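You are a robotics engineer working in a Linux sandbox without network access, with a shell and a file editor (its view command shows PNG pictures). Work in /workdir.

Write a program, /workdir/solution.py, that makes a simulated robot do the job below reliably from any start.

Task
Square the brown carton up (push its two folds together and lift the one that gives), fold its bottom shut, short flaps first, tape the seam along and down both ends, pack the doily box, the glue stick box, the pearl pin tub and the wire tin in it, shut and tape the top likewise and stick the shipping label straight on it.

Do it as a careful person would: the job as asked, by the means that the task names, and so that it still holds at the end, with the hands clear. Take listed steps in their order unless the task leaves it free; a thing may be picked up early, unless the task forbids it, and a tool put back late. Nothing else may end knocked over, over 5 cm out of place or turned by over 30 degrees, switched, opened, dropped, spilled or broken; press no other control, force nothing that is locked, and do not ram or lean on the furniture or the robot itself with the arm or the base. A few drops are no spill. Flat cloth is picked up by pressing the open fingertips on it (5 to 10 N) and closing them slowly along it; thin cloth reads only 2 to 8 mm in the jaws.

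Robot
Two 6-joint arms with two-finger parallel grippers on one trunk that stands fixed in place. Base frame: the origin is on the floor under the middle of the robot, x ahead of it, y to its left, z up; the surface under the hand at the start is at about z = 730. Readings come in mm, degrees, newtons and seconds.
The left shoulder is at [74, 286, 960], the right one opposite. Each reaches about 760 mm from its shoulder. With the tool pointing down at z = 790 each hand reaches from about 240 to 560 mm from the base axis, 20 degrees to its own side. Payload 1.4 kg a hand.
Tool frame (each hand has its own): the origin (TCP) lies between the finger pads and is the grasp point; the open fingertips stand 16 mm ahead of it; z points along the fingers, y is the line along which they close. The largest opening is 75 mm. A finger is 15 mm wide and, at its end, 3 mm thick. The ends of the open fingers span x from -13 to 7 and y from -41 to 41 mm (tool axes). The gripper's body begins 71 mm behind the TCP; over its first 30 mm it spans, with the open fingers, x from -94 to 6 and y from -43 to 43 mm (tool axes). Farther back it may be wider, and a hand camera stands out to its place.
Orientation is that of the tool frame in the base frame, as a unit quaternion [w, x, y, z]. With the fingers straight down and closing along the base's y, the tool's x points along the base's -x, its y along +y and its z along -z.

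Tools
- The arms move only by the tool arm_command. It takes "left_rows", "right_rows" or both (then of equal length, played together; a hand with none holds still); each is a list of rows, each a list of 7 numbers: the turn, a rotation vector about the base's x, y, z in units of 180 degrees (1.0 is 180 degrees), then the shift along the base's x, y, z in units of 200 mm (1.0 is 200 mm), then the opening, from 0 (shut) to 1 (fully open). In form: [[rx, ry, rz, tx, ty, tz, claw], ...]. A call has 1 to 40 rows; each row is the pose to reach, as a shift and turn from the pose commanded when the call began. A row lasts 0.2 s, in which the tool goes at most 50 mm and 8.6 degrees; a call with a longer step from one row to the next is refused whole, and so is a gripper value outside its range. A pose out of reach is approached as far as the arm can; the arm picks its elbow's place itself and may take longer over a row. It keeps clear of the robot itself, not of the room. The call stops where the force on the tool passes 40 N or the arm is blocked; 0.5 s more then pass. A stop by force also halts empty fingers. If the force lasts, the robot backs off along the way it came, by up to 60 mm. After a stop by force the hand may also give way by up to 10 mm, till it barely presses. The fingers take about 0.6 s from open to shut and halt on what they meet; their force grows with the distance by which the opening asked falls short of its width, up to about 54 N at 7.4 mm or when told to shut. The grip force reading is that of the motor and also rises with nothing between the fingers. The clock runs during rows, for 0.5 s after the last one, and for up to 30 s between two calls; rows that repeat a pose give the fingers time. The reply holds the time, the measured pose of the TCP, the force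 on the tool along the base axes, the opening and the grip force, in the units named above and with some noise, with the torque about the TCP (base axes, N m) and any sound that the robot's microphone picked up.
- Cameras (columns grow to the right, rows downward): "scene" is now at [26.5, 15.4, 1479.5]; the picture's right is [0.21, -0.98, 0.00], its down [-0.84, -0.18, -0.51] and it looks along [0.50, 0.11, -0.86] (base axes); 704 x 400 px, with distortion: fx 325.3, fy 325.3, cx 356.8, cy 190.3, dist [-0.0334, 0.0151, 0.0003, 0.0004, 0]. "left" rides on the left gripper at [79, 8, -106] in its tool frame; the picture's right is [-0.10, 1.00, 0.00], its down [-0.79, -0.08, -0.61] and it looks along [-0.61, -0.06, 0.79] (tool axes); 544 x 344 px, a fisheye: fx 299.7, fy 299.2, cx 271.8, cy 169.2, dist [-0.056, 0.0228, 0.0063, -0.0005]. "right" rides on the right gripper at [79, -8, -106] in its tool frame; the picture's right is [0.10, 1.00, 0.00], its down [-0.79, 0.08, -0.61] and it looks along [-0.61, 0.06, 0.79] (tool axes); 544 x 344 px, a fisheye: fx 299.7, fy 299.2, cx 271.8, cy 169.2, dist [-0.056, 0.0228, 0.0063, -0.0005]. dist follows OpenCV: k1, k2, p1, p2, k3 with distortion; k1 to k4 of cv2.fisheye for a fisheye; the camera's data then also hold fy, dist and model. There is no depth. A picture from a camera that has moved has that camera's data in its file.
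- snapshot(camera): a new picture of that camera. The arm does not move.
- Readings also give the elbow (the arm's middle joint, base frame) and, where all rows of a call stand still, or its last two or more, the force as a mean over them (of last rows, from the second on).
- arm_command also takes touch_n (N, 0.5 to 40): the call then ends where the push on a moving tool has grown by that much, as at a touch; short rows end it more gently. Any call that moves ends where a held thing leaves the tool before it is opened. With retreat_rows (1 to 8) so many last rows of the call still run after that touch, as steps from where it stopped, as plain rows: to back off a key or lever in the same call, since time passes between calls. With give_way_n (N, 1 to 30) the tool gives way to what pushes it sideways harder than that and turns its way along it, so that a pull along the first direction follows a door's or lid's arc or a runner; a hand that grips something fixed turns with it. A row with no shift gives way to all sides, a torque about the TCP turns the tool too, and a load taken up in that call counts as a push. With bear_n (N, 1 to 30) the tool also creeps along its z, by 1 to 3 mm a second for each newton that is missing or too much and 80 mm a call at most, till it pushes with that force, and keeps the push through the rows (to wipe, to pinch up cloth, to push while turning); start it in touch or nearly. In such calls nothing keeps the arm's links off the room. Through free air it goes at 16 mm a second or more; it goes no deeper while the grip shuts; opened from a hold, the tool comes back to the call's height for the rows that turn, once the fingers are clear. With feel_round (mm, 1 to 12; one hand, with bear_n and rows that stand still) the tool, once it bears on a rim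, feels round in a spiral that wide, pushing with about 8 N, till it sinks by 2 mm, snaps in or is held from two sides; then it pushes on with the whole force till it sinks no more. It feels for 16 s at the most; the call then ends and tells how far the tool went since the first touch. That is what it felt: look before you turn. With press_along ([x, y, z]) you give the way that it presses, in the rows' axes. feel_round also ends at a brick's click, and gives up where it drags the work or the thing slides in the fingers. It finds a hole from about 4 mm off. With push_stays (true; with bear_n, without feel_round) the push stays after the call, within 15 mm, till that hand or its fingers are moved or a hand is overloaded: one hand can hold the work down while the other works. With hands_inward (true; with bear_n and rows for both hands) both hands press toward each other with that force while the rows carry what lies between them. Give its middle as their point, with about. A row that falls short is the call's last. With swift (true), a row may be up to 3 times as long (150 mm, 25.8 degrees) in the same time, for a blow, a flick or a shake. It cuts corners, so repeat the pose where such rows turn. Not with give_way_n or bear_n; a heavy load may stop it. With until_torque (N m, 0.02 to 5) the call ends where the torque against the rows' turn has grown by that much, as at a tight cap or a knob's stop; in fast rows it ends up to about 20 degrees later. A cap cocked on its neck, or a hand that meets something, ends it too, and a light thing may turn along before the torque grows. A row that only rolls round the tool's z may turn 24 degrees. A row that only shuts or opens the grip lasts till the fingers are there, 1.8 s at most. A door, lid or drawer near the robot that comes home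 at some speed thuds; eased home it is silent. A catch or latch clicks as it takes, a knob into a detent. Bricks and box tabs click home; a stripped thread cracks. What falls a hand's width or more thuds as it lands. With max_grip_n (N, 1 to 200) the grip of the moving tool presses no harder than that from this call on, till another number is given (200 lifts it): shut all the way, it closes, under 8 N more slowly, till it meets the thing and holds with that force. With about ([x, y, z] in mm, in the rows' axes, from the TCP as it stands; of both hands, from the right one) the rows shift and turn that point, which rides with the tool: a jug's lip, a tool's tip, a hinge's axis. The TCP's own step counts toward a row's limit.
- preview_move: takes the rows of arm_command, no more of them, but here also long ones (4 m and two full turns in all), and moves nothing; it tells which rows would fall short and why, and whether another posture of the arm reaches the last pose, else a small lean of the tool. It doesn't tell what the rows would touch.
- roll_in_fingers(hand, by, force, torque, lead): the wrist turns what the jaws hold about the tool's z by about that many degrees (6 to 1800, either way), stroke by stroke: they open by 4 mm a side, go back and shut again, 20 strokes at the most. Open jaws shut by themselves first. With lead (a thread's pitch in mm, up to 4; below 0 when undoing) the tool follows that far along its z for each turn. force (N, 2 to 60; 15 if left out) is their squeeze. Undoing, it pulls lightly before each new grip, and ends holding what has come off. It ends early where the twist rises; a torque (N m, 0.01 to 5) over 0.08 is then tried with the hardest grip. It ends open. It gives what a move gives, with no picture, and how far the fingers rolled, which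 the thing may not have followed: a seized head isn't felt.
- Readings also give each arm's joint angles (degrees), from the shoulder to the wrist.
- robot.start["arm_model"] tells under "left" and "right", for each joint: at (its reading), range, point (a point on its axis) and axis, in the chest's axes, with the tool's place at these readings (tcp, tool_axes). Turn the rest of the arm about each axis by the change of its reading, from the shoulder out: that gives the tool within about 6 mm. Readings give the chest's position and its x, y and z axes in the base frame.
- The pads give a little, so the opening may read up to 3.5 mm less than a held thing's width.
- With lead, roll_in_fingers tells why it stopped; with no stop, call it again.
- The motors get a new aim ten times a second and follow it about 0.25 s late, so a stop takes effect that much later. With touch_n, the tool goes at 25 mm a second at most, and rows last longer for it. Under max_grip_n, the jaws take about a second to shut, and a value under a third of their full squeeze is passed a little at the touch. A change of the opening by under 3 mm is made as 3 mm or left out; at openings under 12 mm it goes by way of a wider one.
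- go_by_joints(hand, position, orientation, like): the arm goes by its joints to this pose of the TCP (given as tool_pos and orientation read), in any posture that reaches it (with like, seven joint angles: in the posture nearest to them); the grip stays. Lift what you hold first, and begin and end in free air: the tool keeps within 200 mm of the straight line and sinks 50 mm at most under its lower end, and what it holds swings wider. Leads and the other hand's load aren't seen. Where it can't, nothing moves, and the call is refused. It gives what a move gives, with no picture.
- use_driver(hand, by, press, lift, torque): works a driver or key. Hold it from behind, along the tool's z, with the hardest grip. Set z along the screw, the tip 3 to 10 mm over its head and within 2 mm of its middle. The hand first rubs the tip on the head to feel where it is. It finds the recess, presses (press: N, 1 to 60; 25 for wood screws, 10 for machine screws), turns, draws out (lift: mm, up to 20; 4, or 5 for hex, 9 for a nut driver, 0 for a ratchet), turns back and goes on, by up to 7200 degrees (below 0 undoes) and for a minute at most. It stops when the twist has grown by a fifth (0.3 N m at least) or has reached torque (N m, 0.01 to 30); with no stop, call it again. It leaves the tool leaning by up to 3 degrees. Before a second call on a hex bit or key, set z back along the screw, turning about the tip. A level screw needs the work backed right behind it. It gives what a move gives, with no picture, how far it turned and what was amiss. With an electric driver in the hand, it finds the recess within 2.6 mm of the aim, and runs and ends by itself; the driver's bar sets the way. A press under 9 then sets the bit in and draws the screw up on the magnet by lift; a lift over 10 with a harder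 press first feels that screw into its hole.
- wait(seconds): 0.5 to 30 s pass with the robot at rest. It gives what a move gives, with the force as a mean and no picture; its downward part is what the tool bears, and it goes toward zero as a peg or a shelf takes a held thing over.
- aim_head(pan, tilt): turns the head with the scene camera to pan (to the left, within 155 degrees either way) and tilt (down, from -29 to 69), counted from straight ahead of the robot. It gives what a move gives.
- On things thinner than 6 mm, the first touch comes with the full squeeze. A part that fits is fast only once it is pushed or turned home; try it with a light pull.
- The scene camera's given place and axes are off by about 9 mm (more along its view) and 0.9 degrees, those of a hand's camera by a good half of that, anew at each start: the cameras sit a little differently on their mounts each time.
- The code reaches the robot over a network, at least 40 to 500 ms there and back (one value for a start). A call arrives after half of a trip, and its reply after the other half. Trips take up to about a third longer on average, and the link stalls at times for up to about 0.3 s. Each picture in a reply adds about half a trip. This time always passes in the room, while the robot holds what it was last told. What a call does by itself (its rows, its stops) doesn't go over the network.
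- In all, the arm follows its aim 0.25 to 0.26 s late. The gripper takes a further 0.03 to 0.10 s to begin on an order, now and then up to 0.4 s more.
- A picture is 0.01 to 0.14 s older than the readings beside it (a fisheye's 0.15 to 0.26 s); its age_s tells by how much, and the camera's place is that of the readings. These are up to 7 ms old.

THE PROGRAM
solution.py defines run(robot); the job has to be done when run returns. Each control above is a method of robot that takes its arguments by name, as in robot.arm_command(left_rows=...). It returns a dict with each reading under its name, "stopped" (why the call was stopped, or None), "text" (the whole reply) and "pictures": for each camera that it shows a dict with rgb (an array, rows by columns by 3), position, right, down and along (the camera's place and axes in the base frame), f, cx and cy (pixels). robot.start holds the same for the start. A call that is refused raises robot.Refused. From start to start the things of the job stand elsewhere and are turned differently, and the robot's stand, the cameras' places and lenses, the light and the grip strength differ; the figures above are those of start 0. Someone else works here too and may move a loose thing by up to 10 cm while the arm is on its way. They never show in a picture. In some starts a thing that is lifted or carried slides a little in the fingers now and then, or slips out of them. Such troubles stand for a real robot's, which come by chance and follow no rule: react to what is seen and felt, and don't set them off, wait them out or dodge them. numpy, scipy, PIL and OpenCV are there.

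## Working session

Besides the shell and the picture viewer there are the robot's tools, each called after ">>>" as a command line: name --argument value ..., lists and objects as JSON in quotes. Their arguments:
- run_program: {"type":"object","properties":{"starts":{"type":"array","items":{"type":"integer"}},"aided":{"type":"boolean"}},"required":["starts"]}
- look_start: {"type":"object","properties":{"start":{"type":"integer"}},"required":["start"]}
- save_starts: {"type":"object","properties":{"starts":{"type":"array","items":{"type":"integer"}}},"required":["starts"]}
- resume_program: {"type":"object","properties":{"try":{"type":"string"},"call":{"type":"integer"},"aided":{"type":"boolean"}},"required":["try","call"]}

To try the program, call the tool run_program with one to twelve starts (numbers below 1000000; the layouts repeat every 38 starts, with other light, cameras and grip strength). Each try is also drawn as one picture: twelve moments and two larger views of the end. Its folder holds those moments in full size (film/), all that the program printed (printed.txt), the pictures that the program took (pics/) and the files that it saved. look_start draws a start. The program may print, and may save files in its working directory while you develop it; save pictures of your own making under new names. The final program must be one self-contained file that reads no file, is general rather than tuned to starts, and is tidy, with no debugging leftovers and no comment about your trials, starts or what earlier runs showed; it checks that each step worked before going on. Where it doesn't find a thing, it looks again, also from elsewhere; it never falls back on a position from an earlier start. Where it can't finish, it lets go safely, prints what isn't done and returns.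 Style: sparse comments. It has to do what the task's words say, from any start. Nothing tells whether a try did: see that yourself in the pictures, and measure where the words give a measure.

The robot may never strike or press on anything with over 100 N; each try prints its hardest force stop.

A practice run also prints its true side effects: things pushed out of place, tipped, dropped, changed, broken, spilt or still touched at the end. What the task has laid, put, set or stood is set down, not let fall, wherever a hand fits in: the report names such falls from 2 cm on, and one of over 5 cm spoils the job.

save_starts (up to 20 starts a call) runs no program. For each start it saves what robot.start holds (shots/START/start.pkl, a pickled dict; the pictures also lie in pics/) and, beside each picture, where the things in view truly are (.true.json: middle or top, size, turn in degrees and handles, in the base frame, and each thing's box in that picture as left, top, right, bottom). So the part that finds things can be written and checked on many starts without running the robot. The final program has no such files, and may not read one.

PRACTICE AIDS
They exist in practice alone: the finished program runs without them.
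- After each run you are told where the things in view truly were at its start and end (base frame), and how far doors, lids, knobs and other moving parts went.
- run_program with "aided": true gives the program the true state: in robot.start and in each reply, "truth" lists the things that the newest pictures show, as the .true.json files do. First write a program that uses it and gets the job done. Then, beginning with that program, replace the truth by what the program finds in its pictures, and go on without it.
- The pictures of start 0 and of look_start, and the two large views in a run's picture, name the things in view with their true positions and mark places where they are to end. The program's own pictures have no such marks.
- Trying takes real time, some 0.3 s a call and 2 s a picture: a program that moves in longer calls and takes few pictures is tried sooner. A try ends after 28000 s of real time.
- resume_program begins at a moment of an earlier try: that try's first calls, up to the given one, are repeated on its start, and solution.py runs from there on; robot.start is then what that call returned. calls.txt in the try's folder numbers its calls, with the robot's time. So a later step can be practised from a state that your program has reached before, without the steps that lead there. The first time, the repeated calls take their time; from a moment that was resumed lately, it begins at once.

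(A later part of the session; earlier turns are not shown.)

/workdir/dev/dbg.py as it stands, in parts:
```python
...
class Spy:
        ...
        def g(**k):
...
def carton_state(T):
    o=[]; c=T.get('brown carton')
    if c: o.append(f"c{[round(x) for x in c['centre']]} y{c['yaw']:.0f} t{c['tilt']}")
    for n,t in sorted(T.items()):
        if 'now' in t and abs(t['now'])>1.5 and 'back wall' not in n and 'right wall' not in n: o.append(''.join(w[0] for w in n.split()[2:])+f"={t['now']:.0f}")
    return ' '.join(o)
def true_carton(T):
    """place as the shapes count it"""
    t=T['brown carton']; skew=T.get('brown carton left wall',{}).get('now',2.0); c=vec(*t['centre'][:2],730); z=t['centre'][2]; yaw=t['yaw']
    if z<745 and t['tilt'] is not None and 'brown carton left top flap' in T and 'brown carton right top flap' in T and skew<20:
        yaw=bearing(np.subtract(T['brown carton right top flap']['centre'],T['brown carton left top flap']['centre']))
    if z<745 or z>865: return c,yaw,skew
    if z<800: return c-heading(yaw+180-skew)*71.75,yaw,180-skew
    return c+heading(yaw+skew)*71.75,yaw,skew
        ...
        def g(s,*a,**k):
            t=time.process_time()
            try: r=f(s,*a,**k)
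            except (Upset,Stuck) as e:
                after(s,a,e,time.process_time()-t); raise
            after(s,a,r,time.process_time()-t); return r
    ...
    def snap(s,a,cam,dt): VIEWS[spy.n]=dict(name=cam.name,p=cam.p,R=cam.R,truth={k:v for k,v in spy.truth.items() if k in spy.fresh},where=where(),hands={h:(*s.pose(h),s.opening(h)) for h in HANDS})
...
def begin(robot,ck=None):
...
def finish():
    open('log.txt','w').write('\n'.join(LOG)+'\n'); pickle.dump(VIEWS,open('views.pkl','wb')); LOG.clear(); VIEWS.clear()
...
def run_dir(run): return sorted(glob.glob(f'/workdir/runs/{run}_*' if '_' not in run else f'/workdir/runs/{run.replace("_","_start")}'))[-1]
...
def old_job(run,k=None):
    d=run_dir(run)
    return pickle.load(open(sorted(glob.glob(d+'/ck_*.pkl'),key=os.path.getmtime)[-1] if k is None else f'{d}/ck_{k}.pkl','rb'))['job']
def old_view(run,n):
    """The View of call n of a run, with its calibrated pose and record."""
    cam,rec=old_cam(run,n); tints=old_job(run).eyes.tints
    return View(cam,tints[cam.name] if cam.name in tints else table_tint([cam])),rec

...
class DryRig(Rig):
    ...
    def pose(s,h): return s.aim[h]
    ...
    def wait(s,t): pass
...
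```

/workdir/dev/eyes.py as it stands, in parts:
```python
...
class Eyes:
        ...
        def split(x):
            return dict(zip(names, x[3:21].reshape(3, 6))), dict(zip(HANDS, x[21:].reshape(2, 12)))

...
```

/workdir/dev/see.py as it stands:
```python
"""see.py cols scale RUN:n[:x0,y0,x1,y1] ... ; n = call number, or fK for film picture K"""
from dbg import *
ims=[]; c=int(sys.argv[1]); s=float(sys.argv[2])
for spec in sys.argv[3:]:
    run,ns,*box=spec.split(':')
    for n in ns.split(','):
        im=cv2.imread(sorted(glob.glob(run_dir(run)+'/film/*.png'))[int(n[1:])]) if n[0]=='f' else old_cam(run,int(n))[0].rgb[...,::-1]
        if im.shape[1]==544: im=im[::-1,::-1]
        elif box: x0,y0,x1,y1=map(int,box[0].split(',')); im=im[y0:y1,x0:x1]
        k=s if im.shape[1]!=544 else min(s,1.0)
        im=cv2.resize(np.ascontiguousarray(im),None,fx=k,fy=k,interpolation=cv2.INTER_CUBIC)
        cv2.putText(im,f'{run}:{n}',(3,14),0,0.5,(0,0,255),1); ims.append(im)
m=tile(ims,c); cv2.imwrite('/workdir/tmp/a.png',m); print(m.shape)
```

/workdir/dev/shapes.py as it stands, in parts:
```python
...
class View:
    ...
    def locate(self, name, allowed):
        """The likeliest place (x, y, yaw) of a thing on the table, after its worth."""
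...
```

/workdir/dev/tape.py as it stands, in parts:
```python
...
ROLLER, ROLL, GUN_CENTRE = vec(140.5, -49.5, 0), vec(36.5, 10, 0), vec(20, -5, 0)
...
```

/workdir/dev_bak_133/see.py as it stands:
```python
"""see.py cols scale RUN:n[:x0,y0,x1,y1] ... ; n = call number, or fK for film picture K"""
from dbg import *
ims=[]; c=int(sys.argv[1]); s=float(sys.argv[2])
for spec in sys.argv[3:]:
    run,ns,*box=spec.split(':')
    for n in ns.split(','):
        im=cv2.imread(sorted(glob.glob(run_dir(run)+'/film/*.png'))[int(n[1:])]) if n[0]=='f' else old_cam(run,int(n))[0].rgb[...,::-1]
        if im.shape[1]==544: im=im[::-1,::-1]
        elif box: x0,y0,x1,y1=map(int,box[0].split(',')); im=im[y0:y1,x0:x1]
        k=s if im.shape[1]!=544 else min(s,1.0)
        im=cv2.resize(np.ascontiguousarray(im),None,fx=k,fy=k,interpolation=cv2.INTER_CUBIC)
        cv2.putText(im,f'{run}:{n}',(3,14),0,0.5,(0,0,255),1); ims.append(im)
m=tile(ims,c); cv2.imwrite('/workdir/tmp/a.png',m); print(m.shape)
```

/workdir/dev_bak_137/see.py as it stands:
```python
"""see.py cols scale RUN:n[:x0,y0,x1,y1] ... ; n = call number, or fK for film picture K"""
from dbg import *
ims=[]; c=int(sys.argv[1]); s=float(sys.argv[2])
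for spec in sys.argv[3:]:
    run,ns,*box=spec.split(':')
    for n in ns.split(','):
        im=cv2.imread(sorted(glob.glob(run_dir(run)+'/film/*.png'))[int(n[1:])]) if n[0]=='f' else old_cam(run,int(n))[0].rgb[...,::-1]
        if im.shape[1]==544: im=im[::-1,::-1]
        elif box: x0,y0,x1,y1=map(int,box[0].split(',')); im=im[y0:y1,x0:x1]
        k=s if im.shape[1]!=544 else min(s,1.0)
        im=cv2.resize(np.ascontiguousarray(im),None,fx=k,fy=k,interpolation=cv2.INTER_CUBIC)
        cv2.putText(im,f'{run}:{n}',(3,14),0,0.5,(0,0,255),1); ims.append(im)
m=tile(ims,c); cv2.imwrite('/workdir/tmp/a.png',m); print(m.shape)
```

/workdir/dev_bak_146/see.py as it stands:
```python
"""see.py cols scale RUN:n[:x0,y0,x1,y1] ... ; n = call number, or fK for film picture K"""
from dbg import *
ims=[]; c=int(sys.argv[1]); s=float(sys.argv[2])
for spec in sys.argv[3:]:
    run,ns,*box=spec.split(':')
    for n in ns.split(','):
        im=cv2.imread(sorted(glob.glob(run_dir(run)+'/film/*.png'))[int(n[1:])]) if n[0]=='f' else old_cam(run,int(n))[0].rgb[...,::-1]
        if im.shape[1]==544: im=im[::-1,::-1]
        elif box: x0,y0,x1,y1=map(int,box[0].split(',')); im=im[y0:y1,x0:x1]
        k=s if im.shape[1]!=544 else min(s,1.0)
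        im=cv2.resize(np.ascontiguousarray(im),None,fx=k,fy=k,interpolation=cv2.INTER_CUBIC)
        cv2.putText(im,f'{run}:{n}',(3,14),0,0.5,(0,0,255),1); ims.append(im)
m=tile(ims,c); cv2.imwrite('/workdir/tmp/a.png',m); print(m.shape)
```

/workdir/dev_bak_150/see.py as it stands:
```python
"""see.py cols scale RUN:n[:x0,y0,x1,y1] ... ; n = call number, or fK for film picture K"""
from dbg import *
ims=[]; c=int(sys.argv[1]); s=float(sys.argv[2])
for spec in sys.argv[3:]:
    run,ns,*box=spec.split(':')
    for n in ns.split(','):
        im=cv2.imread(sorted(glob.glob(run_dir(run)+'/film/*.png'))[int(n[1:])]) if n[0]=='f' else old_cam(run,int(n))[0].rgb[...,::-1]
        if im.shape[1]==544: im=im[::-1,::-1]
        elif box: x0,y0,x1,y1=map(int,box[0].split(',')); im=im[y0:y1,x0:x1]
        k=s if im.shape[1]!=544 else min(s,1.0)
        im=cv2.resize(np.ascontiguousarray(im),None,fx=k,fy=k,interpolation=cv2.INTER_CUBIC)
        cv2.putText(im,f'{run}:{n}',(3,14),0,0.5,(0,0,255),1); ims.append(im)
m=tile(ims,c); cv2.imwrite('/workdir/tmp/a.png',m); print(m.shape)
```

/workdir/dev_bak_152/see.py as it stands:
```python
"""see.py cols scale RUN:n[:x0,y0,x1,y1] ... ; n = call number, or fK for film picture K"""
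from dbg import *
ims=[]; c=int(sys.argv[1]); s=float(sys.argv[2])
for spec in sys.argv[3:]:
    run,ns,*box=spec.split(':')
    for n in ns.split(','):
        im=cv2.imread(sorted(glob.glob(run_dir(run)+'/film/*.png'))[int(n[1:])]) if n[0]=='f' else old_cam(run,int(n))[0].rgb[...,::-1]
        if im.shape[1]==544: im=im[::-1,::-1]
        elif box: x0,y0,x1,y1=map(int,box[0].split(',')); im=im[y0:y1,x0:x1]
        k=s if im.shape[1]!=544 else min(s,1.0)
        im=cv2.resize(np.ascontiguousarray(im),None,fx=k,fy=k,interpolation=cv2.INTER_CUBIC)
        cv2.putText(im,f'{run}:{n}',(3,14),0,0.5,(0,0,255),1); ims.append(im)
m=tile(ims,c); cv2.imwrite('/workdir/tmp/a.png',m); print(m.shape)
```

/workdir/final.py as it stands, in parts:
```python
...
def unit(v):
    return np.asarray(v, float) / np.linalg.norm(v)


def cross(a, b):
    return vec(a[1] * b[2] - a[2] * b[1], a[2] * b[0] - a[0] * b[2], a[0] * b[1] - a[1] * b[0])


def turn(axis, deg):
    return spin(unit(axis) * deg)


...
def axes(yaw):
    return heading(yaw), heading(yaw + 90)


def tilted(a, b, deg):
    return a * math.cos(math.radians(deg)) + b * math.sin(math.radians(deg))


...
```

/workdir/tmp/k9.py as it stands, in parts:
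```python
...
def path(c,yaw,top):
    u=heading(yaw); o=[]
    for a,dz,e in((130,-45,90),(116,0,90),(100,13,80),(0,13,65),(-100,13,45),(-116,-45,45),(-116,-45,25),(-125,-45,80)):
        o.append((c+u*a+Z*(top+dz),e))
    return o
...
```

```bash
cd /workdir/dev; sed -n 200,274p dbg.py; cat > ../tmp/gunslide.py <<'E'
import sys; sys.path.insert(0,'/workdir/dev')
from dbg import *
for d in sorted(glob.glob('/workdir/runs/1[45]?_start*')):
    if not os.path.exists(d+'/views.pkl'): continue
    V=pickle.load(open(d+'/views.pkl','rb')); out=[]
    ns=sorted(V)
    for i,n in enumerate(ns):
        r=V[n]; g=r['truth'].get('teal tape gun')
        if g and 'tape' in r['where'].split('<')[-1].split(':')[0] and r['where'].startswith('expect') or (g and 15<r['hands']['right'][2]<30 and r['name']=='scene'):
            p,R,_=r['hands']['right']; at=R.T@(np.array(g['centre'])-p)
            prev=[V[m]['truth']['teal tape gun'] for m in ns[:i] if 'teal tape gun' in V[m]['truth']][-1]
            nxt=[V[m]['truth']['teal tape gun'] for m in ns[i+1:] if 'teal tape gun' in V[m]['truth']][:1]
            mv=turn(Z,-prev['yaw'])@(np.array(nxt[0]['centre'])-prev['centre']) if nxt else None
            out.append(f"{at.round()} t{g['tilt']} after {None if mv is None else mv[:2].round()}")
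    if out: print(os.path.basename(d),' | '.join(out))
E
python3 ../tmp/gunslide.py 2>&1 | tail -75
```

```text
def old_job(run,k=None):
    d=run_dir(run)
    return pickle.load(open(sorted(glob.glob(d+'/ck_*.pkl'),key=os.path.getmtime)[-1] if k is None else f'{d}/ck_{k}.pkl','rb'))['job']
def old_view(run,n):
    """The View of call n of a run, with its calibrated pose and record."""
    cam,rec=old_cam(run,n); tints=old_job(run).eyes.tints
    return View(cam,tints[cam.name] if cam.name in tints else table_tint([cam])),rec

class DryRobot:
    """Follows each command perfectly."""
    Refused=Halt
class DryRig(Rig):
    def __init__(s,start=2,verbose=1):
        s.kin=offline_kin(start); s.aim=dict(HOME); s.jaws={h:75. for h in HANDS}; s.verbose=verbose; s.worst=[99,999,999]; s.state={}; s.robot=None; s.heard=''; s.job=None
    def pose(s,h): return s.aim[h]
    def force(s,h): return Z*0
    def opening(s,h): return s.jaws[h]
    def wait(s,t): pass
    def home(s,*hands):
        for h in hands or HANDS: s.follow({h:[s.eased(h,s.aim[h][0]+Z*max(0,1000-s.aim[h][0][2]),s.aim[h][1]),HOME[h]]})
    def play(s,tracks,**o):
        m={h:99 for h in tracks}; gap=999; pl=999
        for i in range(len(next(iter(tracks.values())))):
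            for h,t in tracks.items():
                s.aim[h],s.jaws[h]=t[i][:2],t[i][2]; m[h]=min(m[h],s.kin[h].margin(*t[i][:2])); pl=min(pl,plate_clear(*t[i]))
            gap=min(gap,arm_gap(s.kin,*[(*s.aim[h],s.jaws[h]) for h in HANDS],s.job.hold))
        s.worst=[min(s.worst[0],*m.values()),min(s.worst[1],gap),min(s.worst[2],pl)]
        if s.verbose and (s.verbose>1 or min(m.values())<8 or gap<25 or pl<15):
            print('  ',where(),{h[0]:round(v) for h,v in m.items()},'gap',round(gap),'plate',round(pl))
class DryEyes(Eyes):
    def expect(s,*a,**k): pass
    def confirm(s,h,name,trust=0): return s.places[name]
def dry(start=2,verbose=1,press=False):
    rig=DryRig(start,verbose); job=Job(rig); job.eyes=DryEyes(rig); rig.job=job; job.bear=lambda h,f: 0.0
    if not press: job.press=lambda h,p,R,*a: (p,R)
    return job

def spy_gun(pictures=True):
    """After each stroke with the gun: its true pose in the carton's frame."""
    follow=getattr(Rig.follow,'plain',Rig.follow)
    def f(s,paths,*a,**k):
        r=follow(s,paths,*a,**k); spy=s.robot; w=where()
        if w.startswith(('draw','tape:')) and 'right' in paths and spy.job.hold:
            cam=s.snap('scene'); T=spy.truth; g=T['teal tape gun']; c,yaw,_=true_carton(T); u,v=axes(yaw)
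            top=c+Z*((TALL if T['brown carton']['centre'][2]>820 else LOW)+BOARD/2)
            d=vec(*g['handles'][0])-g['centre']; t=math.degrees(math.atan2(-d@u,d[2]))+math.degrees(math.atan2(17,94))*-1
            x=-tilted(Z,-u,t); y=cross(-v,x); at=g['centre']+x*ROLLER[0]+y*ROLLER[1]-top
            p,R=s.pose('right'); G=R@spy.job.hold[1].T; est=p+G@(ROLLER-spy.job.hold[0])-top
            log(f'  g#{spy.n} {w} true {vec(at@u,at@v,at[2])} tilt {t:.0f} side {math.degrees(math.asin(unit(d)@v)):.0f} | est {vec(est@u,est@v,est[2])} tilt {math.degrees(math.atan2(G[:,0]@u,-G[2,0])):.0f} | F{s.force("right")@np.column_stack([u,v,Z])} ',show=True)
        return r
    f.plain=follow; Rig.follow=f

def draw_plan(view,blocks=(),masks=(),x0=150,x1=850,y0=-650,y1=550,s=0.8):
    im=rectify(view.cam,TABLE,x0,x1,y0,y1,s,100)
    P=lambda p: np.column_stack([(y1-p[:,1])*s,(x1-p[:,0])*s]).astype(np.int32)
    for mask,col in masks:
        for c in cv2.findContours(mask.astype(np.uint8),cv2.RETR_LIST,cv2.CHAIN_APPROX_NONE)[0]: cv2.polylines(im,[P(GRID[c[:,0,1],c[:,0,0]])],True,col,1)
    for B,col in blocks:
        for c in cv2.findContours((gaps(GRID,B)<0).astype(np.uint8),cv2.RETR_LIST,cv2.CHAIN_APPROX_NONE)[0]: cv2.polylines(im,[P(GRID[c[:,0,1],c[:,0,0]])],True,col,1)
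    return im

def inject(spy,chance,most=3,only=None,seed=0):
    """Opens the carrying hand by itself now and then, to try the recovery."""
    rng=np.random.default_rng(int(np.asarray(spy.start['pictures']['scene']['rgb']).sum())+seed if 'pictures' in spy.start else seed)
    play=Rig.play; left=[most]
    def faulty(s,tracks,carrying=False,**k):
        w=where(); n=len(next(iter(tracks.values())))
        if carrying and left[0] and len(tracks)==1 and not w.startswith(('draw','stand_up','flip')) and (not only or re.search(only,w)) and rng.random()<chance*min(1,n/14):
            left[0]-=1; (h,t),=tracks.items(); i=int(rng.integers(0,n)); o=s.opening(h)
            t=t+[t[-1]]*3
            play(s,{h:t[:i]+[(p,R,min(75,o+16)) for p,R,_ in t[i:i+3]]+[(*t[i+2][:2],min(75,o+16))]*2},**k)
            s.grip(h,0)
            raise Upset(f'INJECTED drop row {i}/{n} at {s.pose(h)[0].round()} {w}')
        return play(s,tracks,carrying,**k)
    faulty.plain=play.plain; Rig.play=faulty
140_start4055 [ 38. -17.  13.] t1 after [-2. -4.] | [ 38. -17.  13.] t1 after [0. 1.]
140_start4056 [ 47. -15.  19.] t1 after [-4.  0.] | [ 47. -16.  20.] t1 after [ 2. -2.]
140_start4057 [ 42. -17.  17.] t1 after [0. 0.] | [ 41. -17.  18.] t1 after [1. 0.]
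140_start4058 [ 43. -16.  16.] t1 after [1. 2.] | [ 43. -16.  17.] t1 after [ 2. -1.]
140_start4059 [ 44. -16.  18.] t1 after [0. 1.] | [ 44. -16.  17.] t1 after [ 3. -2.]
140_start4060 [ 48. -19.  18.] t1 after [ 4. -0.] | [ 46. -19.  21.] t3 after [ 4. -3.]
140_start4061 [ 42. -18.  16.] t1 after [-4. -0.] | [ 41. -18.  16.] t1 after [ 1. -2.]
140_start4062 [ 52. -23.  20.] t1 after [-4. -2.] | [ 52. -23.  21.] t1 after [1. 2.]
140_start4063 [ 43. -17.  18.] t1 after [-1.  1.] | [ 43. -16.  17.] t1 after [ 2. -3.]
140_start4064 [ 42. -16.  18.] t0 after [12. -5.] | [ 41. -16.  16.] t1 after [-11.   6.]
140_start4065 [ 48. -17.  19.] t1 after [2. 1.] | [ 48. -16.  18.] t1 after [2. 0.]
140_start4066 [ 42. -17.  16.] t1 after [4. 1.] | [ 41. -17.  17.] t1 after [-0.  4.]
142_start5022 [ 41. -19.  15.] t1 after [ 6. -3.] | [ 40. -19.  14.] t1 after [-8.  3.]
148_start5022 [ 40. -19.  17.] t1 after [-0. -1.] | [ 41. -19.  16.] t0 after [-0. -1.]
149_start6081 [-167.  -45.  294.] t0 after [0. 0.] | [-167.  -45.  294.] t0 after [0. 0.]
150_start7000 [ 41. -18.  17.] t1 after [12.  4.] | [ 39. -17.  18.] t2 after [-6. -1.]
150_start7001 [ 44. -18.  18.] t1 after [-3. -1.] | [ 43. -18.  17.] t1 after [0. 0.]
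150_start7002 [ 51. -20.  20.] t1 after [1. 3.] | [-167.  -12.  295.] t0 after [0. 0.] | [-167.  -12.  295.] t0 after [0. 0.] | [-167.  -12.  295.] t0 after [0. 0.] | [ 51. -19.  20.] t1 after [-0.  2.]
150_start7003 [ 44. -17.  17.] t1 after [ 6. -0.] | [ 44. -17.  17.] t1 after [5. 0.]
150_start7004 [ 42. -16.  18.] t1 after [ 6. -3.] | [ 43. -16.  15.] t1 after [6. 4.]
150_start7005 [ 46. -20.  19.] t1 after [0. 2.] | [ 47. -20.  18.] t1 after [ 4. -0.]
150_start7006 [-55. 138. 264.] t0 after [164.  80.] | [-55. 138. 264.] t0 after [0. 0.] | [ 44. -14.  17.] t1 after [-4. -3.] | [ 46. -14.  18.] t1 after [1. 2.]
150_start7007 [ 46. -17.  18.] t1 after [0. 1.] | [ 45. -17.  18.] t1 after [1. 0.]
150_start7008 [ 46. -19.  20.] t2 after [10. -7.] | [ 47. -20.  19.] t4 after [3. 7.] | [ 47. -19.  18.] t1 after [-12.   1.]
150_start7009 [ 41. -15.  17.] t1 after [0. 1.] | [ 41. -16.  17.] t1 after [ 0. -1.]
150_start7010 [ 48. -18.  19.] t1 after [0. 1.] | [ 48. -19.  19.] t1 after [12. -2.]
150_start7011 [ 42. -14.  16.] t0 after [ 7. -1.] | [ 43. -14.  16.] t1 after [-7. -0.]
152_start7012 [ 44. -19.  18.] t0 after [-3.  2.] | [ 44. -18.  18.] t0 after [ 1. -0.]
152_start7013 [ 43. -18.  18.] t1 after [2. 0.] | [ 44. -18.  17.] t1 after [-0. -1.]
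152_start7014 [ 46. -18.  18.] t1 after [-2.  1.] | [ 45. -18.  18.] t1 after [-0. -1.]
152_start7015 [ 41. -15.  17.] t0 after [ 2. -2.] | [ 42. -15.  17.] t0 after [-0. -1.]
152_start7016 [ 44. -16.  18.] t1 after [1. 1.] | [ 45. -16.  18.] t1 after [0. 0.]
152_start7017 [ 45. -17.  18.] t1 after [0. 0.] | [ 48. -17.  16.] t1 after [ 1. -0.]
152_start7018 [ 43. -16.  17.] t0 after [-1. -3.] | [ 45. -17.  18.] t1 after [1. 1.]
152_start7019 [ 40. -16.  15.] t1 after [4. 1.] | [ 41. -16.  16.] t1 after [-1. -2.]
152_start7020 [ 47. -18.  19.] t1 after [ 3. -2.] | [ 46. -17.  18.] t1 after [4. 1.]
152_start7044 [-63. 137. 266.] t0 after [171.  67.] | [-63. 137. 266.] t0 after [0. 0.] | [-63. 137. 266.] t0 after [0. 0.] | [-63. 137. 266.] t0 after [0. 0.] | [ 41. -17.  16.] t1 after [-2.  1.] | [ 41. -17.  18.] t1 after [1. 1.]
153_start7021 [ 40. -16.  16.] t1 after [5. 3.] | [-90.  62. 276.] t0 after [0. 0.] | [-90.  62. 276.] t0 after [0. 0.] | [-89.  63. 276.] t0 after [0. 0.] | [-89.  63. 276.] t0 after [0. 0.] | [ 41. -16.  16.] t1 after [-3. -4.]
153_start7022 [ 46. -18.  17.] t1 after [ 4. -1.] | [ 45. -18.  18.] t1 after [210. -78.] | [-219.   47.  308.] t0 after [ 72. 115.] | [-219.   47.  308.] t0 after [0. 0.] | [ 44. -17.  18.] t1 after [4. 2.]
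153_start7023 [ 45. -16.  20.] t1 after [3. 1.] | [ 45. -15.  19.] t1 after [ 1. -0.]
153_start7024 [ 47. -20.  19.] t1 after [2. 1.] | [ 47. -20.  19.] t1 after [ 2. -1.]
153_start7025 [ 43. -20.  18.] t1 after [-4. -0.] | [ 45. -20.  18.] t1 after [-1.  1.]
153_start7026 [ 45. -20.  17.] t1 after [ 0. -1.] | [ 45. -21.  18.] t1 after [ 9. -6.]
153_start7027 [ 43. -16.  17.] t1 after [ 5. -5.] | [ 42. -16.  16.] t1 after None
153_start7029 [ 47. -17.  18.] t1 after [-3.  1.] | [ 49. -16.  18.] t1 after [ 2. -1.]
153_start7030 [ 43. -16.  16.] t1 after [-1.  0.] | [ 45. -17.  15.] t0 after [2. 2.]
153_start7031 [ 44. -16.  17.] t1 after [-1.  4.] | [ 44. -17.  17.] t1 after [-0. -1.]
153_start7033 [-63. 135. 266.] t0 after [169.  71.] | [-63. 135. 266.] t0 after [0. 0.] | [-63. 135. 266.] t0 after [0. 0.] | [-62. 135. 266.] t0 after [0. 0.] | [ 45. -17.  18.] t1 after [-3. -1.] | [ 44. -16.  17.] t0 after [1. 0.]
```

```bash
cd /workdir/dev; python3 - <<'E'
from dbg import *
V=pickle.load(open(run_dir('153_7027')+'/views.pkl','rb'))
for n in (466,469,475,515,519):
    print(n, V[n]['name'], {k:(v['centre'],v.get('yaw'),v.get('tilt')) for k,v in V[n]['truth'].items() if 'tape' in k})
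print(list(V[515]['truth']))
E
ls ../runs/153_start7027; cat ../runs/153_start7027/printed.txt | head -20 | cut -c1-250
```

```text
466 scene {'teal tape gun': ([533.0, -441.0, 759.0], 57.0, 0)}
469 right {'teal tape gun': ([533.0, -441.0, 759.0], 57.0, 0)}
475 scene {'teal tape gun': ([535.0, -441.0, 901.0], 57.0, 1)}
515 scene {}
519 scene {}
['brown carton', 'doily box', 'brown carton inside', 'glue stick box', 'pearl pin tub', 'shipping label', 'brown carton left wall', 'brown carton back top flap', 'brown carton front top flap', 'brown carton left top flap', 'doily ruffle', 'ribbon bow', 'pick board']
calls.txt
ck_0.pkl
ck_1.pkl
ck_10.pkl
ck_11.pkl
ck_12.pkl
ck_2.pkl
ck_3.pkl
ck_4.pkl
ck_5.pkl
ck_6.pkl
ck_7.pkl
ck_8.pkl
ck_9.pkl
film
film.png
log.txt
pics
printed.txt
solution.py
views.pkl
@270 taped [1.0, 1.0, 1.0] 0.3s
  #324 stow:201<pack:241  L [323.8 200.3 892.3] F[-1.6  0.8 -1. ] o42.5  stopped in row 4 (left hand): the held thing left the tool; the commanded pose is now the measured one 
!! #324 Upset stopped in row 4 (left hand): the held thing left the tool; the commanded pose is now the measured one stow:201<pack:241
  #359 HEARD thud stow:201<pack:241
  #359 stow:201<pack:241  R [ 418.9 -312.7  953.7] F[ 2.6 -0.2  0.7] o36.7  stopped in row 8 (right hand): the held thing left the tool; the commanded pose is now the measured one 
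!! #359 Upset stopped in row 8 (right hand): the held thing left the tool; the commanded pose is now the measured one stow:201<pack:241
!! #515 Upset the carton doesn't stand as it should standing:71<tape_seam:194
!! #519 Upset the carton doesn't stand as it should standing:71<tape_seam:186
!! #523 Upset the carton doesn't stand as it should standing:71<tape_seam:186
!! #527 Upset the carton doesn't stand as it should standing:71<tape_seam:186
!! #531 Upset the carton doesn't stand as it should standing:71<tape_seam:186
!! #535 Upset the carton doesn't stand as it should standing:71<tape_seam:186
!! #539 Upset the carton doesn't stand as it should standing:71<tape_seam:186
!! #543 Upset the carton doesn't stand as it should standing:71<tape_seam:186
!! #547 Upset the carton doesn't stand as it should standing:71<tape_seam:186
!! #551 Upset the carton doesn't stand as it should standing:71<tape_seam:186
!! #554 Stuck the carton doesn't stand as it should attempt:19
STUCK in 12 taping the top c[335, 179, 777] y-62 t90 bbf=90 btf=53 fbf=90 ftf=52 lbf=90 ltf=89 lw=87 rbf=90 rtf=91 | doily -28,-16,23 y1 t0 | glue -18,41,18 y1 t0 | pearl -1,-13,56 y82 t0
```

```bash
cd /workdir; cat dev/eyes.py; cat > solution.py <<'E'
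import sys; sys.path.insert(0,'/workdir/dev')
from dbg import *
def run(robot):
    spy,job=begin(robot,'153_7027/12'); rig=job.rig
    rig.wait(0.5)
    for name in ('right','scene'):
        rig.snap(name); g=spy.truth['teal tape gun']; p,R=rig.pose('right')
        print(name,'teal tape gun' in spy.fresh,R.T@(np.array(g['centre'])-p),R.T@(np.array(g['handles'][0])-p))
    finish()
E
```

```text
from shapes import *

AHEAD = (0, 60)
ARM_SPREAD = vec(1.2, 0.6, 1, 3, 2, 2, 9, 9, 4, 0.5, 0.5, 1)
LENS_SPREAD = {'scene': vec(9, 9, 12, 0.9, 0.9, 0.9), 'left': vec(5, 5, 6, 0.5, 0.5, 0.5), 'right': vec(5, 5, 6, 0.5, 0.5, 0.5)}
POSTURES = {
    'left': ((350, 140, 890, 20, -25, -40), (260, -90, 870, 10, 10, -45), (250, -90, 950, -5, 5, -20),
             (300, 90, 850, -60, 30, 0), (370, -120, 850, -80, 50, -10), (380, 140, 870, -80, 25, -15),
             (410, 30, 870, -85, -20, 40), (380, 20, 860, -65, 55, 30)),
    'right': ((360, -110, 850, 35, 55, 25), (330, -210, 880, 30, 10, 25), (260, 150, 920, -45, 35, 45),
              (280, 20, 920, -20, -15, 40), (250, -30, 970, -40, -15, 5), (285, -230, 940, -45, 15, 45),
              (400, -50, 860, -30, 50, 0), (330, -240, 940, 40, 0, -45))}
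LEAST_WORTH = {GUN: 0.5, UPTURNED_GUN: 0.38, DOILIES: 0.42, GLUE: 0.42, TUB: 0.52, TIN: 0.55, LABEL: 0.75}
OPEN, SPRUNG, SHUT = (0, 0, 0, 0), (90, 90, 50, 50), (90, 90, 90, 90)


def place(x):
    return vec(x[0], x[1], TABLE), float(x[2])


def apart(a, b, period=360):
    """Between two places: the distance and the turn."""
    return vec(np.linalg.norm((a[0] - b[0])[:2]), abs(wrap(a[1] - b[1], period)))


class Eyes:
    def __init__(self, rig):
        self.rig = rig
        self.head = None
        self.tints = {}
        self.places, self.lies, self.doubted = {}, {}, {}
        self.bare = self.extent = np.ones(GRID.shape[:2], bool)
        self.backdrop = False  # where the head's usual picture is brown without the carton

    def view(self, name):
        cam = self.rig.snap(name)
        if name not in self.tints:
            self.tints[name] = table_tint([cam])
        return View(cam, self.tints[name], self.backdrop if name == 'scene' and self.head == AHEAD else False)

    def look(self, way=AHEAD):
        if way != self.head:
            self.head = way
            self.rig.state = self.rig.robot.aim_head(pan=float(way[0]), tilt=float(way[1]))
        return self.view('scene')

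    def on_table(self, points):
        beyond = cv2.distanceTransform((~self.extent).astype(np.uint8), cv2.DIST_L2, 5) * CELL
        near = beyond[cells(np.maximum(points, (HIDDEN, -999, 0)))] < 25
        return near & (np.abs(points[..., :2] - (520, -40)) < (430, 680)).all(-1)

    def blocks(self, *but):
        return np.vstack([prisms(self.lies.get(name, name), *at) for name, at in self.places.items() if name not in but])

    def map_table(self, view):
        """Finds where the table is bare and how far it extends."""
        bare = (view.plan(view.table) > 0.5) & (GRID[..., 0] > HIDDEN)
        bare = cv2.morphologyEx(bare.astype(np.uint8), cv2.MORPH_OPEN, np.ones((3, 3)))
        _, patch = cv2.connectedComponents(bare)
        middle = np.bincount(patch[(np.abs(GRID[..., :2] - (450, -50)) < (170, 350)).all(2) & (bare > 0)])
        self.bare = np.isin(patch, np.flatnonzero(middle > 150))
        hull = cv2.convexHull(cv2.findNonZero(self.bare.astype(np.uint8)))
        self.extent = cv2.fillConvexPoly(np.zeros_like(bare), hull, 1) > 0
        glare = self.extent & (view.plan(view.light >= 245) > 0.5)
        self.bare = cv2.morphologyEx((self.bare | glare).astype(np.uint8), cv2.MORPH_CLOSE, np.ones((3, 3))) > 0

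    def find_poster(self, view):
        """The largest pale patch on the table; its long near edge is the poster's foot."""
        brown = cv2.dilate((view.share('card') > 0.3).astype(np.uint8), np.ones((3, 3)))
        own = cv2.convexHull(view.cam.project(footprint(prisms(FLAT, *self.places[FLAT]) + (0, 0, 0, 50, 50, 0, 0))).astype(np.int32))
        self.backdrop = cv2.fillConvexPoly(brown, own, 0) > 0
        pale = view.plan((view.light > 0.8 * view.level) & ~view.table & (np.linalg.norm(view.tint, axis=2) < 0.36)) > 0.5
        pale = cv2.morphologyEx((pale & (room_in(self.extent) > 8)).astype(np.uint8), cv2.MORPH_OPEN, np.ones((3, 3)))
        count, patch, stats, _ = cv2.connectedComponentsWithStats(pale)
        if count > 1 and stats[1:, 4].max() * CELL ** 2 > 15000:
            pts = GRID[patch == 1 + stats[1:, 4].argmax()]
            depth = {yaw: pts @ heading(yaw) - np.percentile(pts @ heading(yaw), 1) for yaw in range(-55, 56)}
            yaw = max(depth, key=lambda yaw: np.sum(np.abs(depth[yaw]) < 8))
            u, v = axes(yaw)
            foot = pts[np.abs(depth[yaw] - 6) < 10]
            self.places[POSTER] = u * (foot @ u).min() + v * ((foot @ v).min() + (foot @ v).max()) / 2 + Z * TABLE, yaw

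    def note(self, view, name):
        """Looks for a thing in a picture and keeps its place and the way it lies."""
        def allowed(points):
            if name == TUB and GUN in self.places:  # the gun's hub and handle have the colour of the tub's lid
                return self.on_table(points) & (gaps(points, prisms(self.lies[GUN], *self.places[GUN])) > 8)
            if name == LABEL:  # and white between the black fingers like the label
                hands = view.cam.on_plane(view.cam.project([p for p, _ in self.rig.aim.values()]), TABLE + 75)
                clear = np.linalg.norm(points[..., None, :2] - hands[:, :2], axis=-1).min(-1) > 110
                return self.on_table(points) & clear & (points[..., 0] > HIDDEN + 40)
            return self.on_table(points)

        for lie in (name, *FALLEN.get(name, ())):
            worth, x = view.locate(lie, allowed)
            if worth > LEAST_WORTH.get(lie, 0.62):
                self.places[name], self.lies[name] = place(x), lie
                return True
        return False

    def survey(self, names):
        view = self.look()
        self.map_table(view)
        for name in names:
            if name == POSTER:
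                self.find_poster(view)
            elif not self.note(view, name):
                self.find(name)

    def find(self, name):
        """With the head first, then with the hands' cameras from above."""
        for way in (AHEAD, (30, 55), (-30, 55)):
            if self.note(self.look(way), name):
                return self.places[name]
        for h, side in (('left', 1), ('right', -1))[::1 if name in (DOILIES, GLUE, LABEL) else -1]:
            posts = [(vec(x, y * side, 985), down(yaw * side, pitch))
                     for x, y, yaw, pitch in ((230, 330, 0, -12), (330, 230, 90, 0), (260, 60, -10, -8), (400, 200, 0, 0))]
            if name in self.places and (last := self.places[name][0])[1] * side > 0:
                posts.insert(0, (np.maximum(last, (260, -999, 985)), down(bearing(last - self.rig.kin[h].base))))
            for post in posts:
                self.rig.follow({h: [(*self.rig.eased(h, *post, 4), 75)]}, step=45)
                if found := self.note(self.view(h), name):
                    break
            self.rig.home(h)
            if found:
                return self.places[name]
        raise Stuck(f"the {name} can't be found")

    def confirm(self, h, name, trust=0.6):
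        """Checks with a hand's camera that a thing is still at its place, and corrects that a little."""
        view = self.view(h)
        c, yaw = self.places[name]
        x = view.refine(self.lies[name], [vec(*c[:2], yaw)])
        right, wrong, area = view.cover(placed(self.lies[name], x)[:2])
        shift, turned = apart(place(x), (c, yaw))
        if right < 0.12 * area or wrong > (0.3 if self.lies[name] == name else 0.6) * right or shift > 16 or turned > 10:
            before, self.doubted[name] = self.doubted.get(name), (c, yaw)
            if before and max(apart(before, (c, yaw), 180)) < 6:  # the head has since seen it there again
                return c, yaw
            raise Upset(f'the {name} has moved')
        self.places[name] = place(vec(*c[:2], yaw) * (1 - trust) + x * trust)
        return self.places[name]

    def calibrate(self):
        """Pictures of the flat carton from many postures tell where the hands and cameras truly are."""
        rig = self.rig
        c, yaw = self.find(FLAT)
        cams = [self.look(way).cam for way in ((-25, 55), (20, 66), AHEAD)]
        shift = np.clip(c + 70 * heading(yaw) - (380, -80, TABLE), (-5, -70, 0), (50, 60, 0))
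        for h in HANDS:
            own = []
            for posture in POSTURES[h]:
                with suppress(Short):
                    rig.move(h, *rig.eased(h, posture[:3] + shift, down(*posture[3:]), 4), 75, step=45, spin=8)
                own.append(rig.snap(h))
            rig.home(h)
            self.tints[h] = table_tint(own)
            cams += [View(cam, self.tints[h]).cam for cam in own]
        if max(apart(self.find(FLAT), (c, yaw))) > 4:
            raise Upset('the carton has moved')
        self.solve(cams, c, yaw)

    def solve(self, cams, c, yaw):
        rig = self.rig
        names = ('scene', *HANDS)
        spread = np.concatenate([vec(30, 30, 10), *(LENS_SPREAD[n] for n in names), ARM_SPREAD, ARM_SPREAD])

        def split(x):
            return dict(zip(names, x[3:21].reshape(3, 6))), dict(zip(HANDS, x[21:].reshape(2, 12)))

        def model(x):
            lens, arm = split(x)
            return (lying(c + vec(*x[:2], 0), yaw + x[2], 2.1),
                    [rig.viewpoint(cam, lens[cam.name], arm.get(cam.name)) for cam in cams])

        x, share = fit(cams, model, np.zeros(45), lambda x: x / spread, (80, 55, 35, 20, 12, 6, 3, 3))
        if share < 0.25:
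            raise Upset("the pictures of the carton don't agree")
        rig.lens_error, arm = split(x)
        for h in HANDS:
            rig.kin[h].error = arm[h]
            rig.aim[h] = rig.kin[h].true(*rig.order[h])
        return x, share

    def carton(self, shape, guesses, loose=(), view=None):
        """Fits shape(c, yaw, skew, further values) to the head's picture.

        guesses: (c, yaw, skew) to begin from; loose: the further values as they are expected.
        Returns c, yaw, skew, these values and how well the outline agrees (0 to 1).
        """
        view = view or self.look()

        def model(x):
            return [('card', corners(shape(*place(x), x[3], *([x[4:]] if len(loose) else []))))]

        def cost(x):
            return np.sum((x[4:] - loose) ** 2) / 60 + 50 * max(0, 2 - x[3])

        starts = [vec(*c[:2], yaw, skew, *loose) for c, yaw, skew in guesses]
        x = view.match(model, starts, (8, 8, 5, 6) + (0,) * len(loose), cost)
        if len(loose):
            x = view.match(model, [x], (2, 2, 1, 2) + (8,) * len(loose), cost)
        pts = model(x)[0][1]
        right, wrong, area = view.inside('card', pts)
        middle = pts.mean(0)
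        spill = view.inside('card', middle + (pts - middle) * 1.15)[0] - right
        there = right > 0.25 * area and self.on_table(middle)
        return *place(x), x[3], x[4:], 1 - (wrong + spill) / (0.2 * area) if there else 0.0

    def expect(self, shape, c, yaw, skew, slack=12):
        """Checks, with the hands already near, that the carton is still at its place."""
        view = self.look()
        x = view.match(lambda x: [('card', corners(shape(*place(x), skew)))], [vec(*c[:2], yaw)], (6, 6, 3),
                       lambda x: 2 * np.hypot(*(x[:2] - c[:2])) + 2 * abs(x[2] - yaw))
        if (apart(place(x), (c, yaw)) > vec(slack, slack / 1.5)).any():
            raise Upset('the carton has moved')
        return x
```

>>> resume_program --try "153_start7027" --call 481 --aided true

```text
start 7027: the program ran to its end; ended at 895 s after 4 calls; force stops 0; side effects: kit carton back top is still touched; kit carton front top is still touched; kit tape gun is still touched; picture: runs/154_start7027/film.png
truly, at the start (base frame, mm): brown carton middle [431.0, -73.0, 732.0], turned -81.0 degrees; doily box middle [439.0, 168.0, 746.0], turned -38.0 degrees; brown carton inside top [392.0, -79.0, 803.0], turned -81.0 degrees; glue stick box middle [353.0, 294.0, 741.0], turned 138.0 degrees; pearl pin tub middle [680.0, -191.0, 747.0], turned -45.0 degrees; wire tin middle [763.0, -317.0, 743.0], turned 114.0 degrees; shipping label middle [593.0, 283.0, 805.0], turned -83.0 degrees; brown carton back bottom flap middle [372.0, -224.0, 741.0], turned to 0.0 degrees (shut 90.0, open 0.0); brown carton back wall middle [452.0, -212.0, 741.0], turned to 178.0 degrees (shut 90.0, open 0.0); brown carton front bottom flap middle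 [351.0, -86.0, 732.0], turned to 0.0 degrees (shut 90.0, open 0.0); brown carton left bottom flap middle [350.0, -55.0, 738.0], turned to 0.0 degrees (shut 90.0, open 0.0); brown carton left wall middle [427.0, -44.0, 738.0], turned to 2.0 degrees (shut 90.0, open 0.0); brown carton back top flap middle [533.0, -199.0, 741.0], turned to 0.0 degrees (shut 90.0, open 0.0); brown carton front top flap middle [512.0, -61.0, 732.0], turned to 0.0 degrees (shut 90.0, open 0.0); brown carton left top flap middle [503.0, -32.0, 738.0], turned to 0.0 degrees (shut 90.0, open 0.0); teal tape gun middle [538.0, -452.0, 759.0], turned 23.0 degrees
truly, at the end (base frame, mm): brown carton middle [487.0, -7.0, 777.0], turned -46.0 degrees; doily box middle [406.0, -49.0, 753.0], turned -45.0 degrees; brown carton inside top [435.0, -57.0, 738.0], turned -46.0 degrees; glue stick box middle [455.0, -18.0, 748.0], turned 134.0 degrees; wire tin middle [385.0, -23.0, 782.0], turned 38.0 degrees; shipping label middle [593.0, 283.0, 805.0], turned -83.0 degrees; brown carton left top flap middle [392.0, -10.0, 819.0], turned to 90.0 degrees (shut 90.0, open 0.0); brown carton left wall middle [366.0, 14.0, 777.0], turned to 87.3 degrees (shut 90.0, open 0.0); teal tape gun middle [592.0, -224.0, 913.0], turned 130.0 degrees; brown carton front top flap middle [461.0, -31.0, 823.0], turned to 90.3 degrees (shut 90.0, open 0.0); brown carton back top flap middle [413.0, -86.0, 823.0], turned to 90.3 degrees (shut 90.0, open 0.0); brown carton left bottom flap middle [392.0, -10.0, 735.0], turned to 89.7 degrees (shut 90.0, open 0.0); brown carton back wall middle [388.0, -111.0, 777.0], turned to 92.7 degrees (shut 90.0, open 0.0); brown carton front bottom flap middle [461.0, -31.0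, 732.0], turned to 90.0 degrees (shut 90.0, open 0.0); brown carton back bottom flap middle [413.0, -86.0, 732.0], turned to 90.0 degrees (shut 90.0, open 0.0); brown carton right top flap middle [482.0, -108.0, 818.0], turned to 91.2 degrees (shut 90.0, open 0.0)
truly, parts that move: brown carton back bottom flap turns from 90 (shut) to 0 (open) degrees: 0 at the start, -1.4 to 90.4 on the way, 90 at the end; brown carton back wall turns from 90 (shut) to 0 (open) degrees: 178 at the start, 45 to 178 on the way, 92.7 at the end; brown carton front bottom flap turns from 90 (shut) to 0 (open) degrees: 0 at the start, -0.1 to 90.5 on the way, 90 at the end; brown carton left bottom flap turns from 90 (shut) to 0 (open) degrees: 0 at the start, -4.9 to 97 on the way, 89.7 at the end; brown carton left wall turns from 90 (shut) to 0 (open) degrees: 2 at the start, 2 to 135 on the way, 87.3 at the end; brown carton back top flap turns from 90 (shut) to 0 (open) degrees: 0 at the start, -1.3 to 90.4 on the way, 90.3 at the end; brown carton front top flap turns from 90 (shut) to 0 (open) degrees: 0 at the start, -1.3 to 90.4 on the way, 90.3 at the end; brown carton left top flap turns from 90 (shut) to 0 (open) degrees: 0 at the start, -5.1 to 96.6 on the way, 90 at the end
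right True [ 48.3 -23.1  12.4] [-40.3  -5.3 -20. ]
scene True [ 48.3 -23.1  12.4] [-40.3  -5.3 -20. ]
```

```bash
cd /workdir; cat > solution.py <<'E'
import sys; sys.path.insert(0,'/workdir/dev')
from dbg import *
def run(robot):
    spy,job=begin(robot,'153_7027/12'); rig=job.rig
    rig.wait(0.5)
    for name in ('right','left','scene'):
        rig.snap(name); g=spy.truth['teal tape gun']; p,R=rig.pose('right')
        print(name,'teal tape gun' in spy.fresh,R.T@(np.array(g['centre'])-p),R.T@(np.array(g['handles'][0])-p))
    print(carton_state(spy.truth))
    finish()
E
```

```text
(no output)
```

>>> resume_program --try "153_start7027" --call 484 --aided true

```text
start 7027: the program ran to its end; ended at 907 s after 6 calls; force stops 0; side effects: kit carton back top is still touched; kit carton front top is still touched; kit tape gun is still touched; picture: runs/155_start7027/film.png
truly, at the start (base frame, mm): brown carton middle [431.0, -73.0, 732.0], turned -81.0 degrees; doily box middle [439.0, 168.0, 746.0], turned -38.0 degrees; brown carton inside top [392.0, -79.0, 803.0], turned -81.0 degrees; glue stick box middle [353.0, 294.0, 741.0], turned 138.0 degrees; pearl pin tub middle [680.0, -191.0, 747.0], turned -45.0 degrees; wire tin middle [763.0, -317.0, 743.0], turned 114.0 degrees; shipping label middle [593.0, 283.0, 805.0], turned -83.0 degrees; brown carton back bottom flap middle [372.0, -224.0, 741.0], turned to 0.0 degrees (shut 90.0, open 0.0); brown carton back wall middle [452.0, -212.0, 741.0], turned to 178.0 degrees (shut 90.0, open 0.0); brown carton front bottom flap middle [351.0, -86.0, 732.0], turned to 0.0 degrees (shut 90.0, open 0.0); brown carton left bottom flap middle [350.0, -55.0, 738.0],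 turned to 0.0 degrees (shut 90.0, open 0.0); brown carton left wall middle [427.0, -44.0, 738.0], turned to 2.0 degrees (shut 90.0, open 0.0); brown carton back top flap middle [533.0, -199.0, 741.0], turned to 0.0 degrees (shut 90.0, open 0.0); brown carton front top flap middle [512.0, -61.0, 732.0], turned to 0.0 degrees (shut 90.0, open 0.0); brown carton left top flap middle [503.0, -32.0, 738.0], turned to 0.0 degrees (shut 90.0, open 0.0); teal tape gun middle [538.0, -452.0, 759.0], turned 23.0 degrees
truly, at the end (base frame, mm): brown carton middle [487.0, -7.0, 777.0], turned -46.0 degrees; shipping label middle [593.0, 283.0, 805.0], turned -83.0 degrees; brown carton left top flap middle [392.0, -10.0, 819.0], turned to 90.0 degrees (shut 90.0, open 0.0); brown carton left wall middle [366.0, 14.0, 777.0], turned to 87.3 degrees (shut 90.0, open 0.0); teal tape gun middle [509.0, -136.0, 984.0], turned -44.0 degrees; brown carton front top flap middle [461.0, -32.0, 823.0], turned to 90.3 degrees (shut 90.0, open 0.0); brown carton back top flap middle [414.0, -86.0, 823.0], turned to 90.4 degrees (shut 90.0, open 0.0); brown carton back wall middle [388.0, -111.0, 777.0], turned to 92.7 degrees (shut 90.0, open 0.0); label feeder middle [618.0, 287.0, 767.0], turned -83.0 degrees; leaflet middle [825.0, -28.0, 863.0], turned -78.0 degrees
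truly, parts that move: brown carton back bottom flap turns from 90 (shut) to 0 (open) degrees: 0 at the start, 0 to 0 on the way, 0 at the end; brown carton back wall turns from 90 (shut) to 0 (open) degrees: 178 at the start, 92.7 to 178 on the way, 92.7 at the end; brown carton front bottom flap turns from 90 (shut) to 0 (open) degrees: 0 at the start, 0 to 0 on the way, 0 at the end; brown carton left bottom flap turns from 90 (shut) to 0 (open) degrees: 0 at the start, 0 to 0 on the way, 0 at the end; brown carton left wall turns from 90 (shut) to 0 (open) degrees: 2 at the start, 2 to 87.3 on the way, 87.3 at the end; brown carton back top flap turns from 90 (shut) to 0 (open) degrees: 0 at the start, 0 to 90.4 on the way, 90.4 at the end; brown carton front top flap turns from 90 (shut) to 0 (open) degrees: 0 at the start, 0 to 90.3 on the way, 90.3 at the end; brown carton left top flap turns from 90 (shut) to 0 (open) degrees: 0 at the start, 0 to 90 on the way, 90 at the end
right True [ 46.2 -23.3  14.3] [-41.3  -4.9 -17.9]
left True [ 46.2 -23.2  14.2] [-41.2  -4.8 -18. ]
scene True [ 46.2 -23.2  14.2] [-41.2  -4.8 -18. ]
c[487, -7, 777] y-46 t90 bbf=90 btf=90 fbf=90 ftf=90 lbf=90 ltf=90 lw=87 rbf=90 rtf=91
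```

```bash
cd /workdir/dev; python3 see.py 3 1.1 154_7027:465,466 155_7027:465,466,467
```

```text
Traceback (most recent call last):
  File "/workdir/dev/see.py", line 7, in <module>
    im=cv2.imread(sorted(glob.glob(run_dir(run)+'/film/*.png'))[int(n[1:])]) if n[0]=='f' else old_cam(run,int(n))[0].rgb[...,::-1]
                                                                                               ~~~~~~~^^^^^^^^^^^^
  File "/workdir/dev/dbg.py", line 196, in old_cam
    d=run_dir(run); V=pickle.load(open(d+'/views.pkl','rb')); rec=V[n]
                                                                  ~^^^
KeyError: 465
```

```bash
cd /workdir/dev; python3 - <<'E'
from dbg import *
for run in ('154_7027','155_7027'):
    V=pickle.load(open(run_dir(run)+'/views.pkl','rb')); print(list(V))
    r=V[max(V)]; T=r['truth']; g=T['teal tape gun']; print(g)
    c,yaw,_=true_carton(T); u,v=axes(yaw); top=c+Z*(LOW+BOARD/2)
    d=vec(*g['handles'][0])-g['centre']; t=math.degrees(math.atan2(-d@u,d[2]))-math.degrees(math.atan2(17,94))
    x=-tilted(Z,-u,t); y=cross(-v,x); at=g['centre']+x*ROLLER[0]+y*ROLLER[1]-top
    print(c,yaw,'roller',at@u,at@v,at[2],'tilt',t,'side',math.degrees(math.asin(unit(d)@v)))
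E
ls ../runs/155_start7027/pics | tail -8
```

```text
[466, 467]
{'name': 'teal tape gun', 'centre': [592.0, -224.0, 913.0], 'size': [307.0, 125.0, 58.0], 'yaw': 130.0, 'tilt': 91, 'foot_top_z': [751.0, 1076.0], 'handles': [[591.0, -224.0, 1009.0]]}
[437.8 -59.2 730. ] -46.0 roller 152.88078065597287 -3.539838825522628 -41.47796232577764 tilt -9.836612311318934 side -0.4293050452455438
[466, 468, 469]
{'name': 'teal tape gun', 'centre': [509.0, -136.0, 984.0], 'size': [307.0, 125.0, 58.0], 'yaw': -44.0, 'tilt': 90, 'foot_top_z': [822.0, 1146.0], 'handles': [[486.0, -112.0, 1073.0]]}
[437.8 -59.2 730. ] -46.0 roller 80.93547437889752 -2.1151056532389703 12.442632151029102 tilt 10.229347186429782 side 0.07658243537314946
543_right.json
543_right.png
545_left.json
545_left.png
546_scene.json
546_scene.png
```

```bash
cd /workdir/runs; cat 155_start7027/log.txt 154_start7027/log.txt | cut -c1-200; sed -n '480,486p' 155_start7027/calls.txt; sed -n '480,486p' 153_start7027/calls.txt
```

```text
  #464  {'seconds': 0.5} L [378.3 -10.  844.8] F[-2.5  3.3 20.2] o55.4 R [ 489.1 -116.1 1031.2] F[-1.5 -1.1  1.8] o21.8   
  #465  {'seconds': 0.5} L [378.3 -10.  844.8] F[-2.8  4.3 20.3] o55.4 R [ 489.1 -116.1 1031.2] F[ 0.3 -0.8  1.9] o21.8   
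  #467  {'seconds': 0.5} L [378.3 -10.  844.8] F[-3.   4.7 20.7] o55.4 R [ 489.2 -116.1 1031.2] F[-0.3 -0.5  2.2] o21.8   
  #464  {'seconds': 0.5} L [378.7  -9.1 845. ] F[-2.   2.4 17.9] o55.4 R [ 584.6 -215.8  968.1] F[-0.3 -0.7 -4.3] o21.8   
  #465  {'seconds': 0.5} L [378.7  -9.1 845. ] F[-2.3  3.3 18. ] o55.4 R [ 584.5 -215.8  968. ] F[ 1.3 -0.3 -4.2] o21.8   
480 885.0 s wait
481 891.6 s arm_command
482 894.7 s arm_command
483 899.1 s arm_command
484 902.5 s arm_command
485 903.7 s wait
486 905.0 s wait
480 885.0 s wait
481 891.6 s arm_command
482 894.7 s arm_command
483 899.1 s arm_command
484 902.5 s arm_command
485 906.3 s arm_command
486 908.6 s arm_command
```

```bash
cd /workdir/dev; python3 - <<'E'
from dbg import *
job=old_job('153_7027',12)
for n in (465,515):
    view,rec=old_view('153_7027',n)
    print(n,view.locate(GUN,job.eyes.on_table))
print(job.gun_park)
E
python3 see.py 2 4 153_7027:466:440,90,640,220 153_7027:515:440,90,640,220 153_7027:515:190,180,390,310; grep -n "right" ../runs/153_start7027/log.txt | tail -3; tail -30 ../runs/153_start7027/printed.txt | cut -c1-200 | tail -5
```

```text
465 (np.float64(0.8503635964669074), array([ 535. , -434.7,   57. ]))
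515 (np.float64(0.8569851579573194), array([ 554. , -397.4,   56.2]))
(array([ 527.9, -435.9,  730. ]), 56)
(1040, 1600, 3)
471:  ~ fold right True 28 -12 [ -3.3 -10.   -0.3] [-5.8 -4.5  2.3]
473:  ~ fold right True 45 -16 [-2.9 -9.6  0.2] [-4.5 -2.6  6.3]
475:  ~ fold right True 90 -16 [ 0.  -6.4 -0.1] [1.1 1.5 5.9]
!! #543 Upset the carton doesn't stand as it should standing:71<tape_seam:186
!! #547 Upset the carton doesn't stand as it should standing:71<tape_seam:186
!! #551 Upset the carton doesn't stand as it should standing:71<tape_seam:186
!! #554 Stuck the carton doesn't stand as it should attempt:19
STUCK in 12 taping the top c[335, 179, 777] y-62 t90 bbf=90 btf=53 fbf=90 ftf=52 lbf=90 ltf=89 lw=87 rbf=90 rtf=91 | doily -28,-16,23 y1 t0 | glue -18,41,18 y1 t0 | pearl -1,-13,56 y82 t0
```

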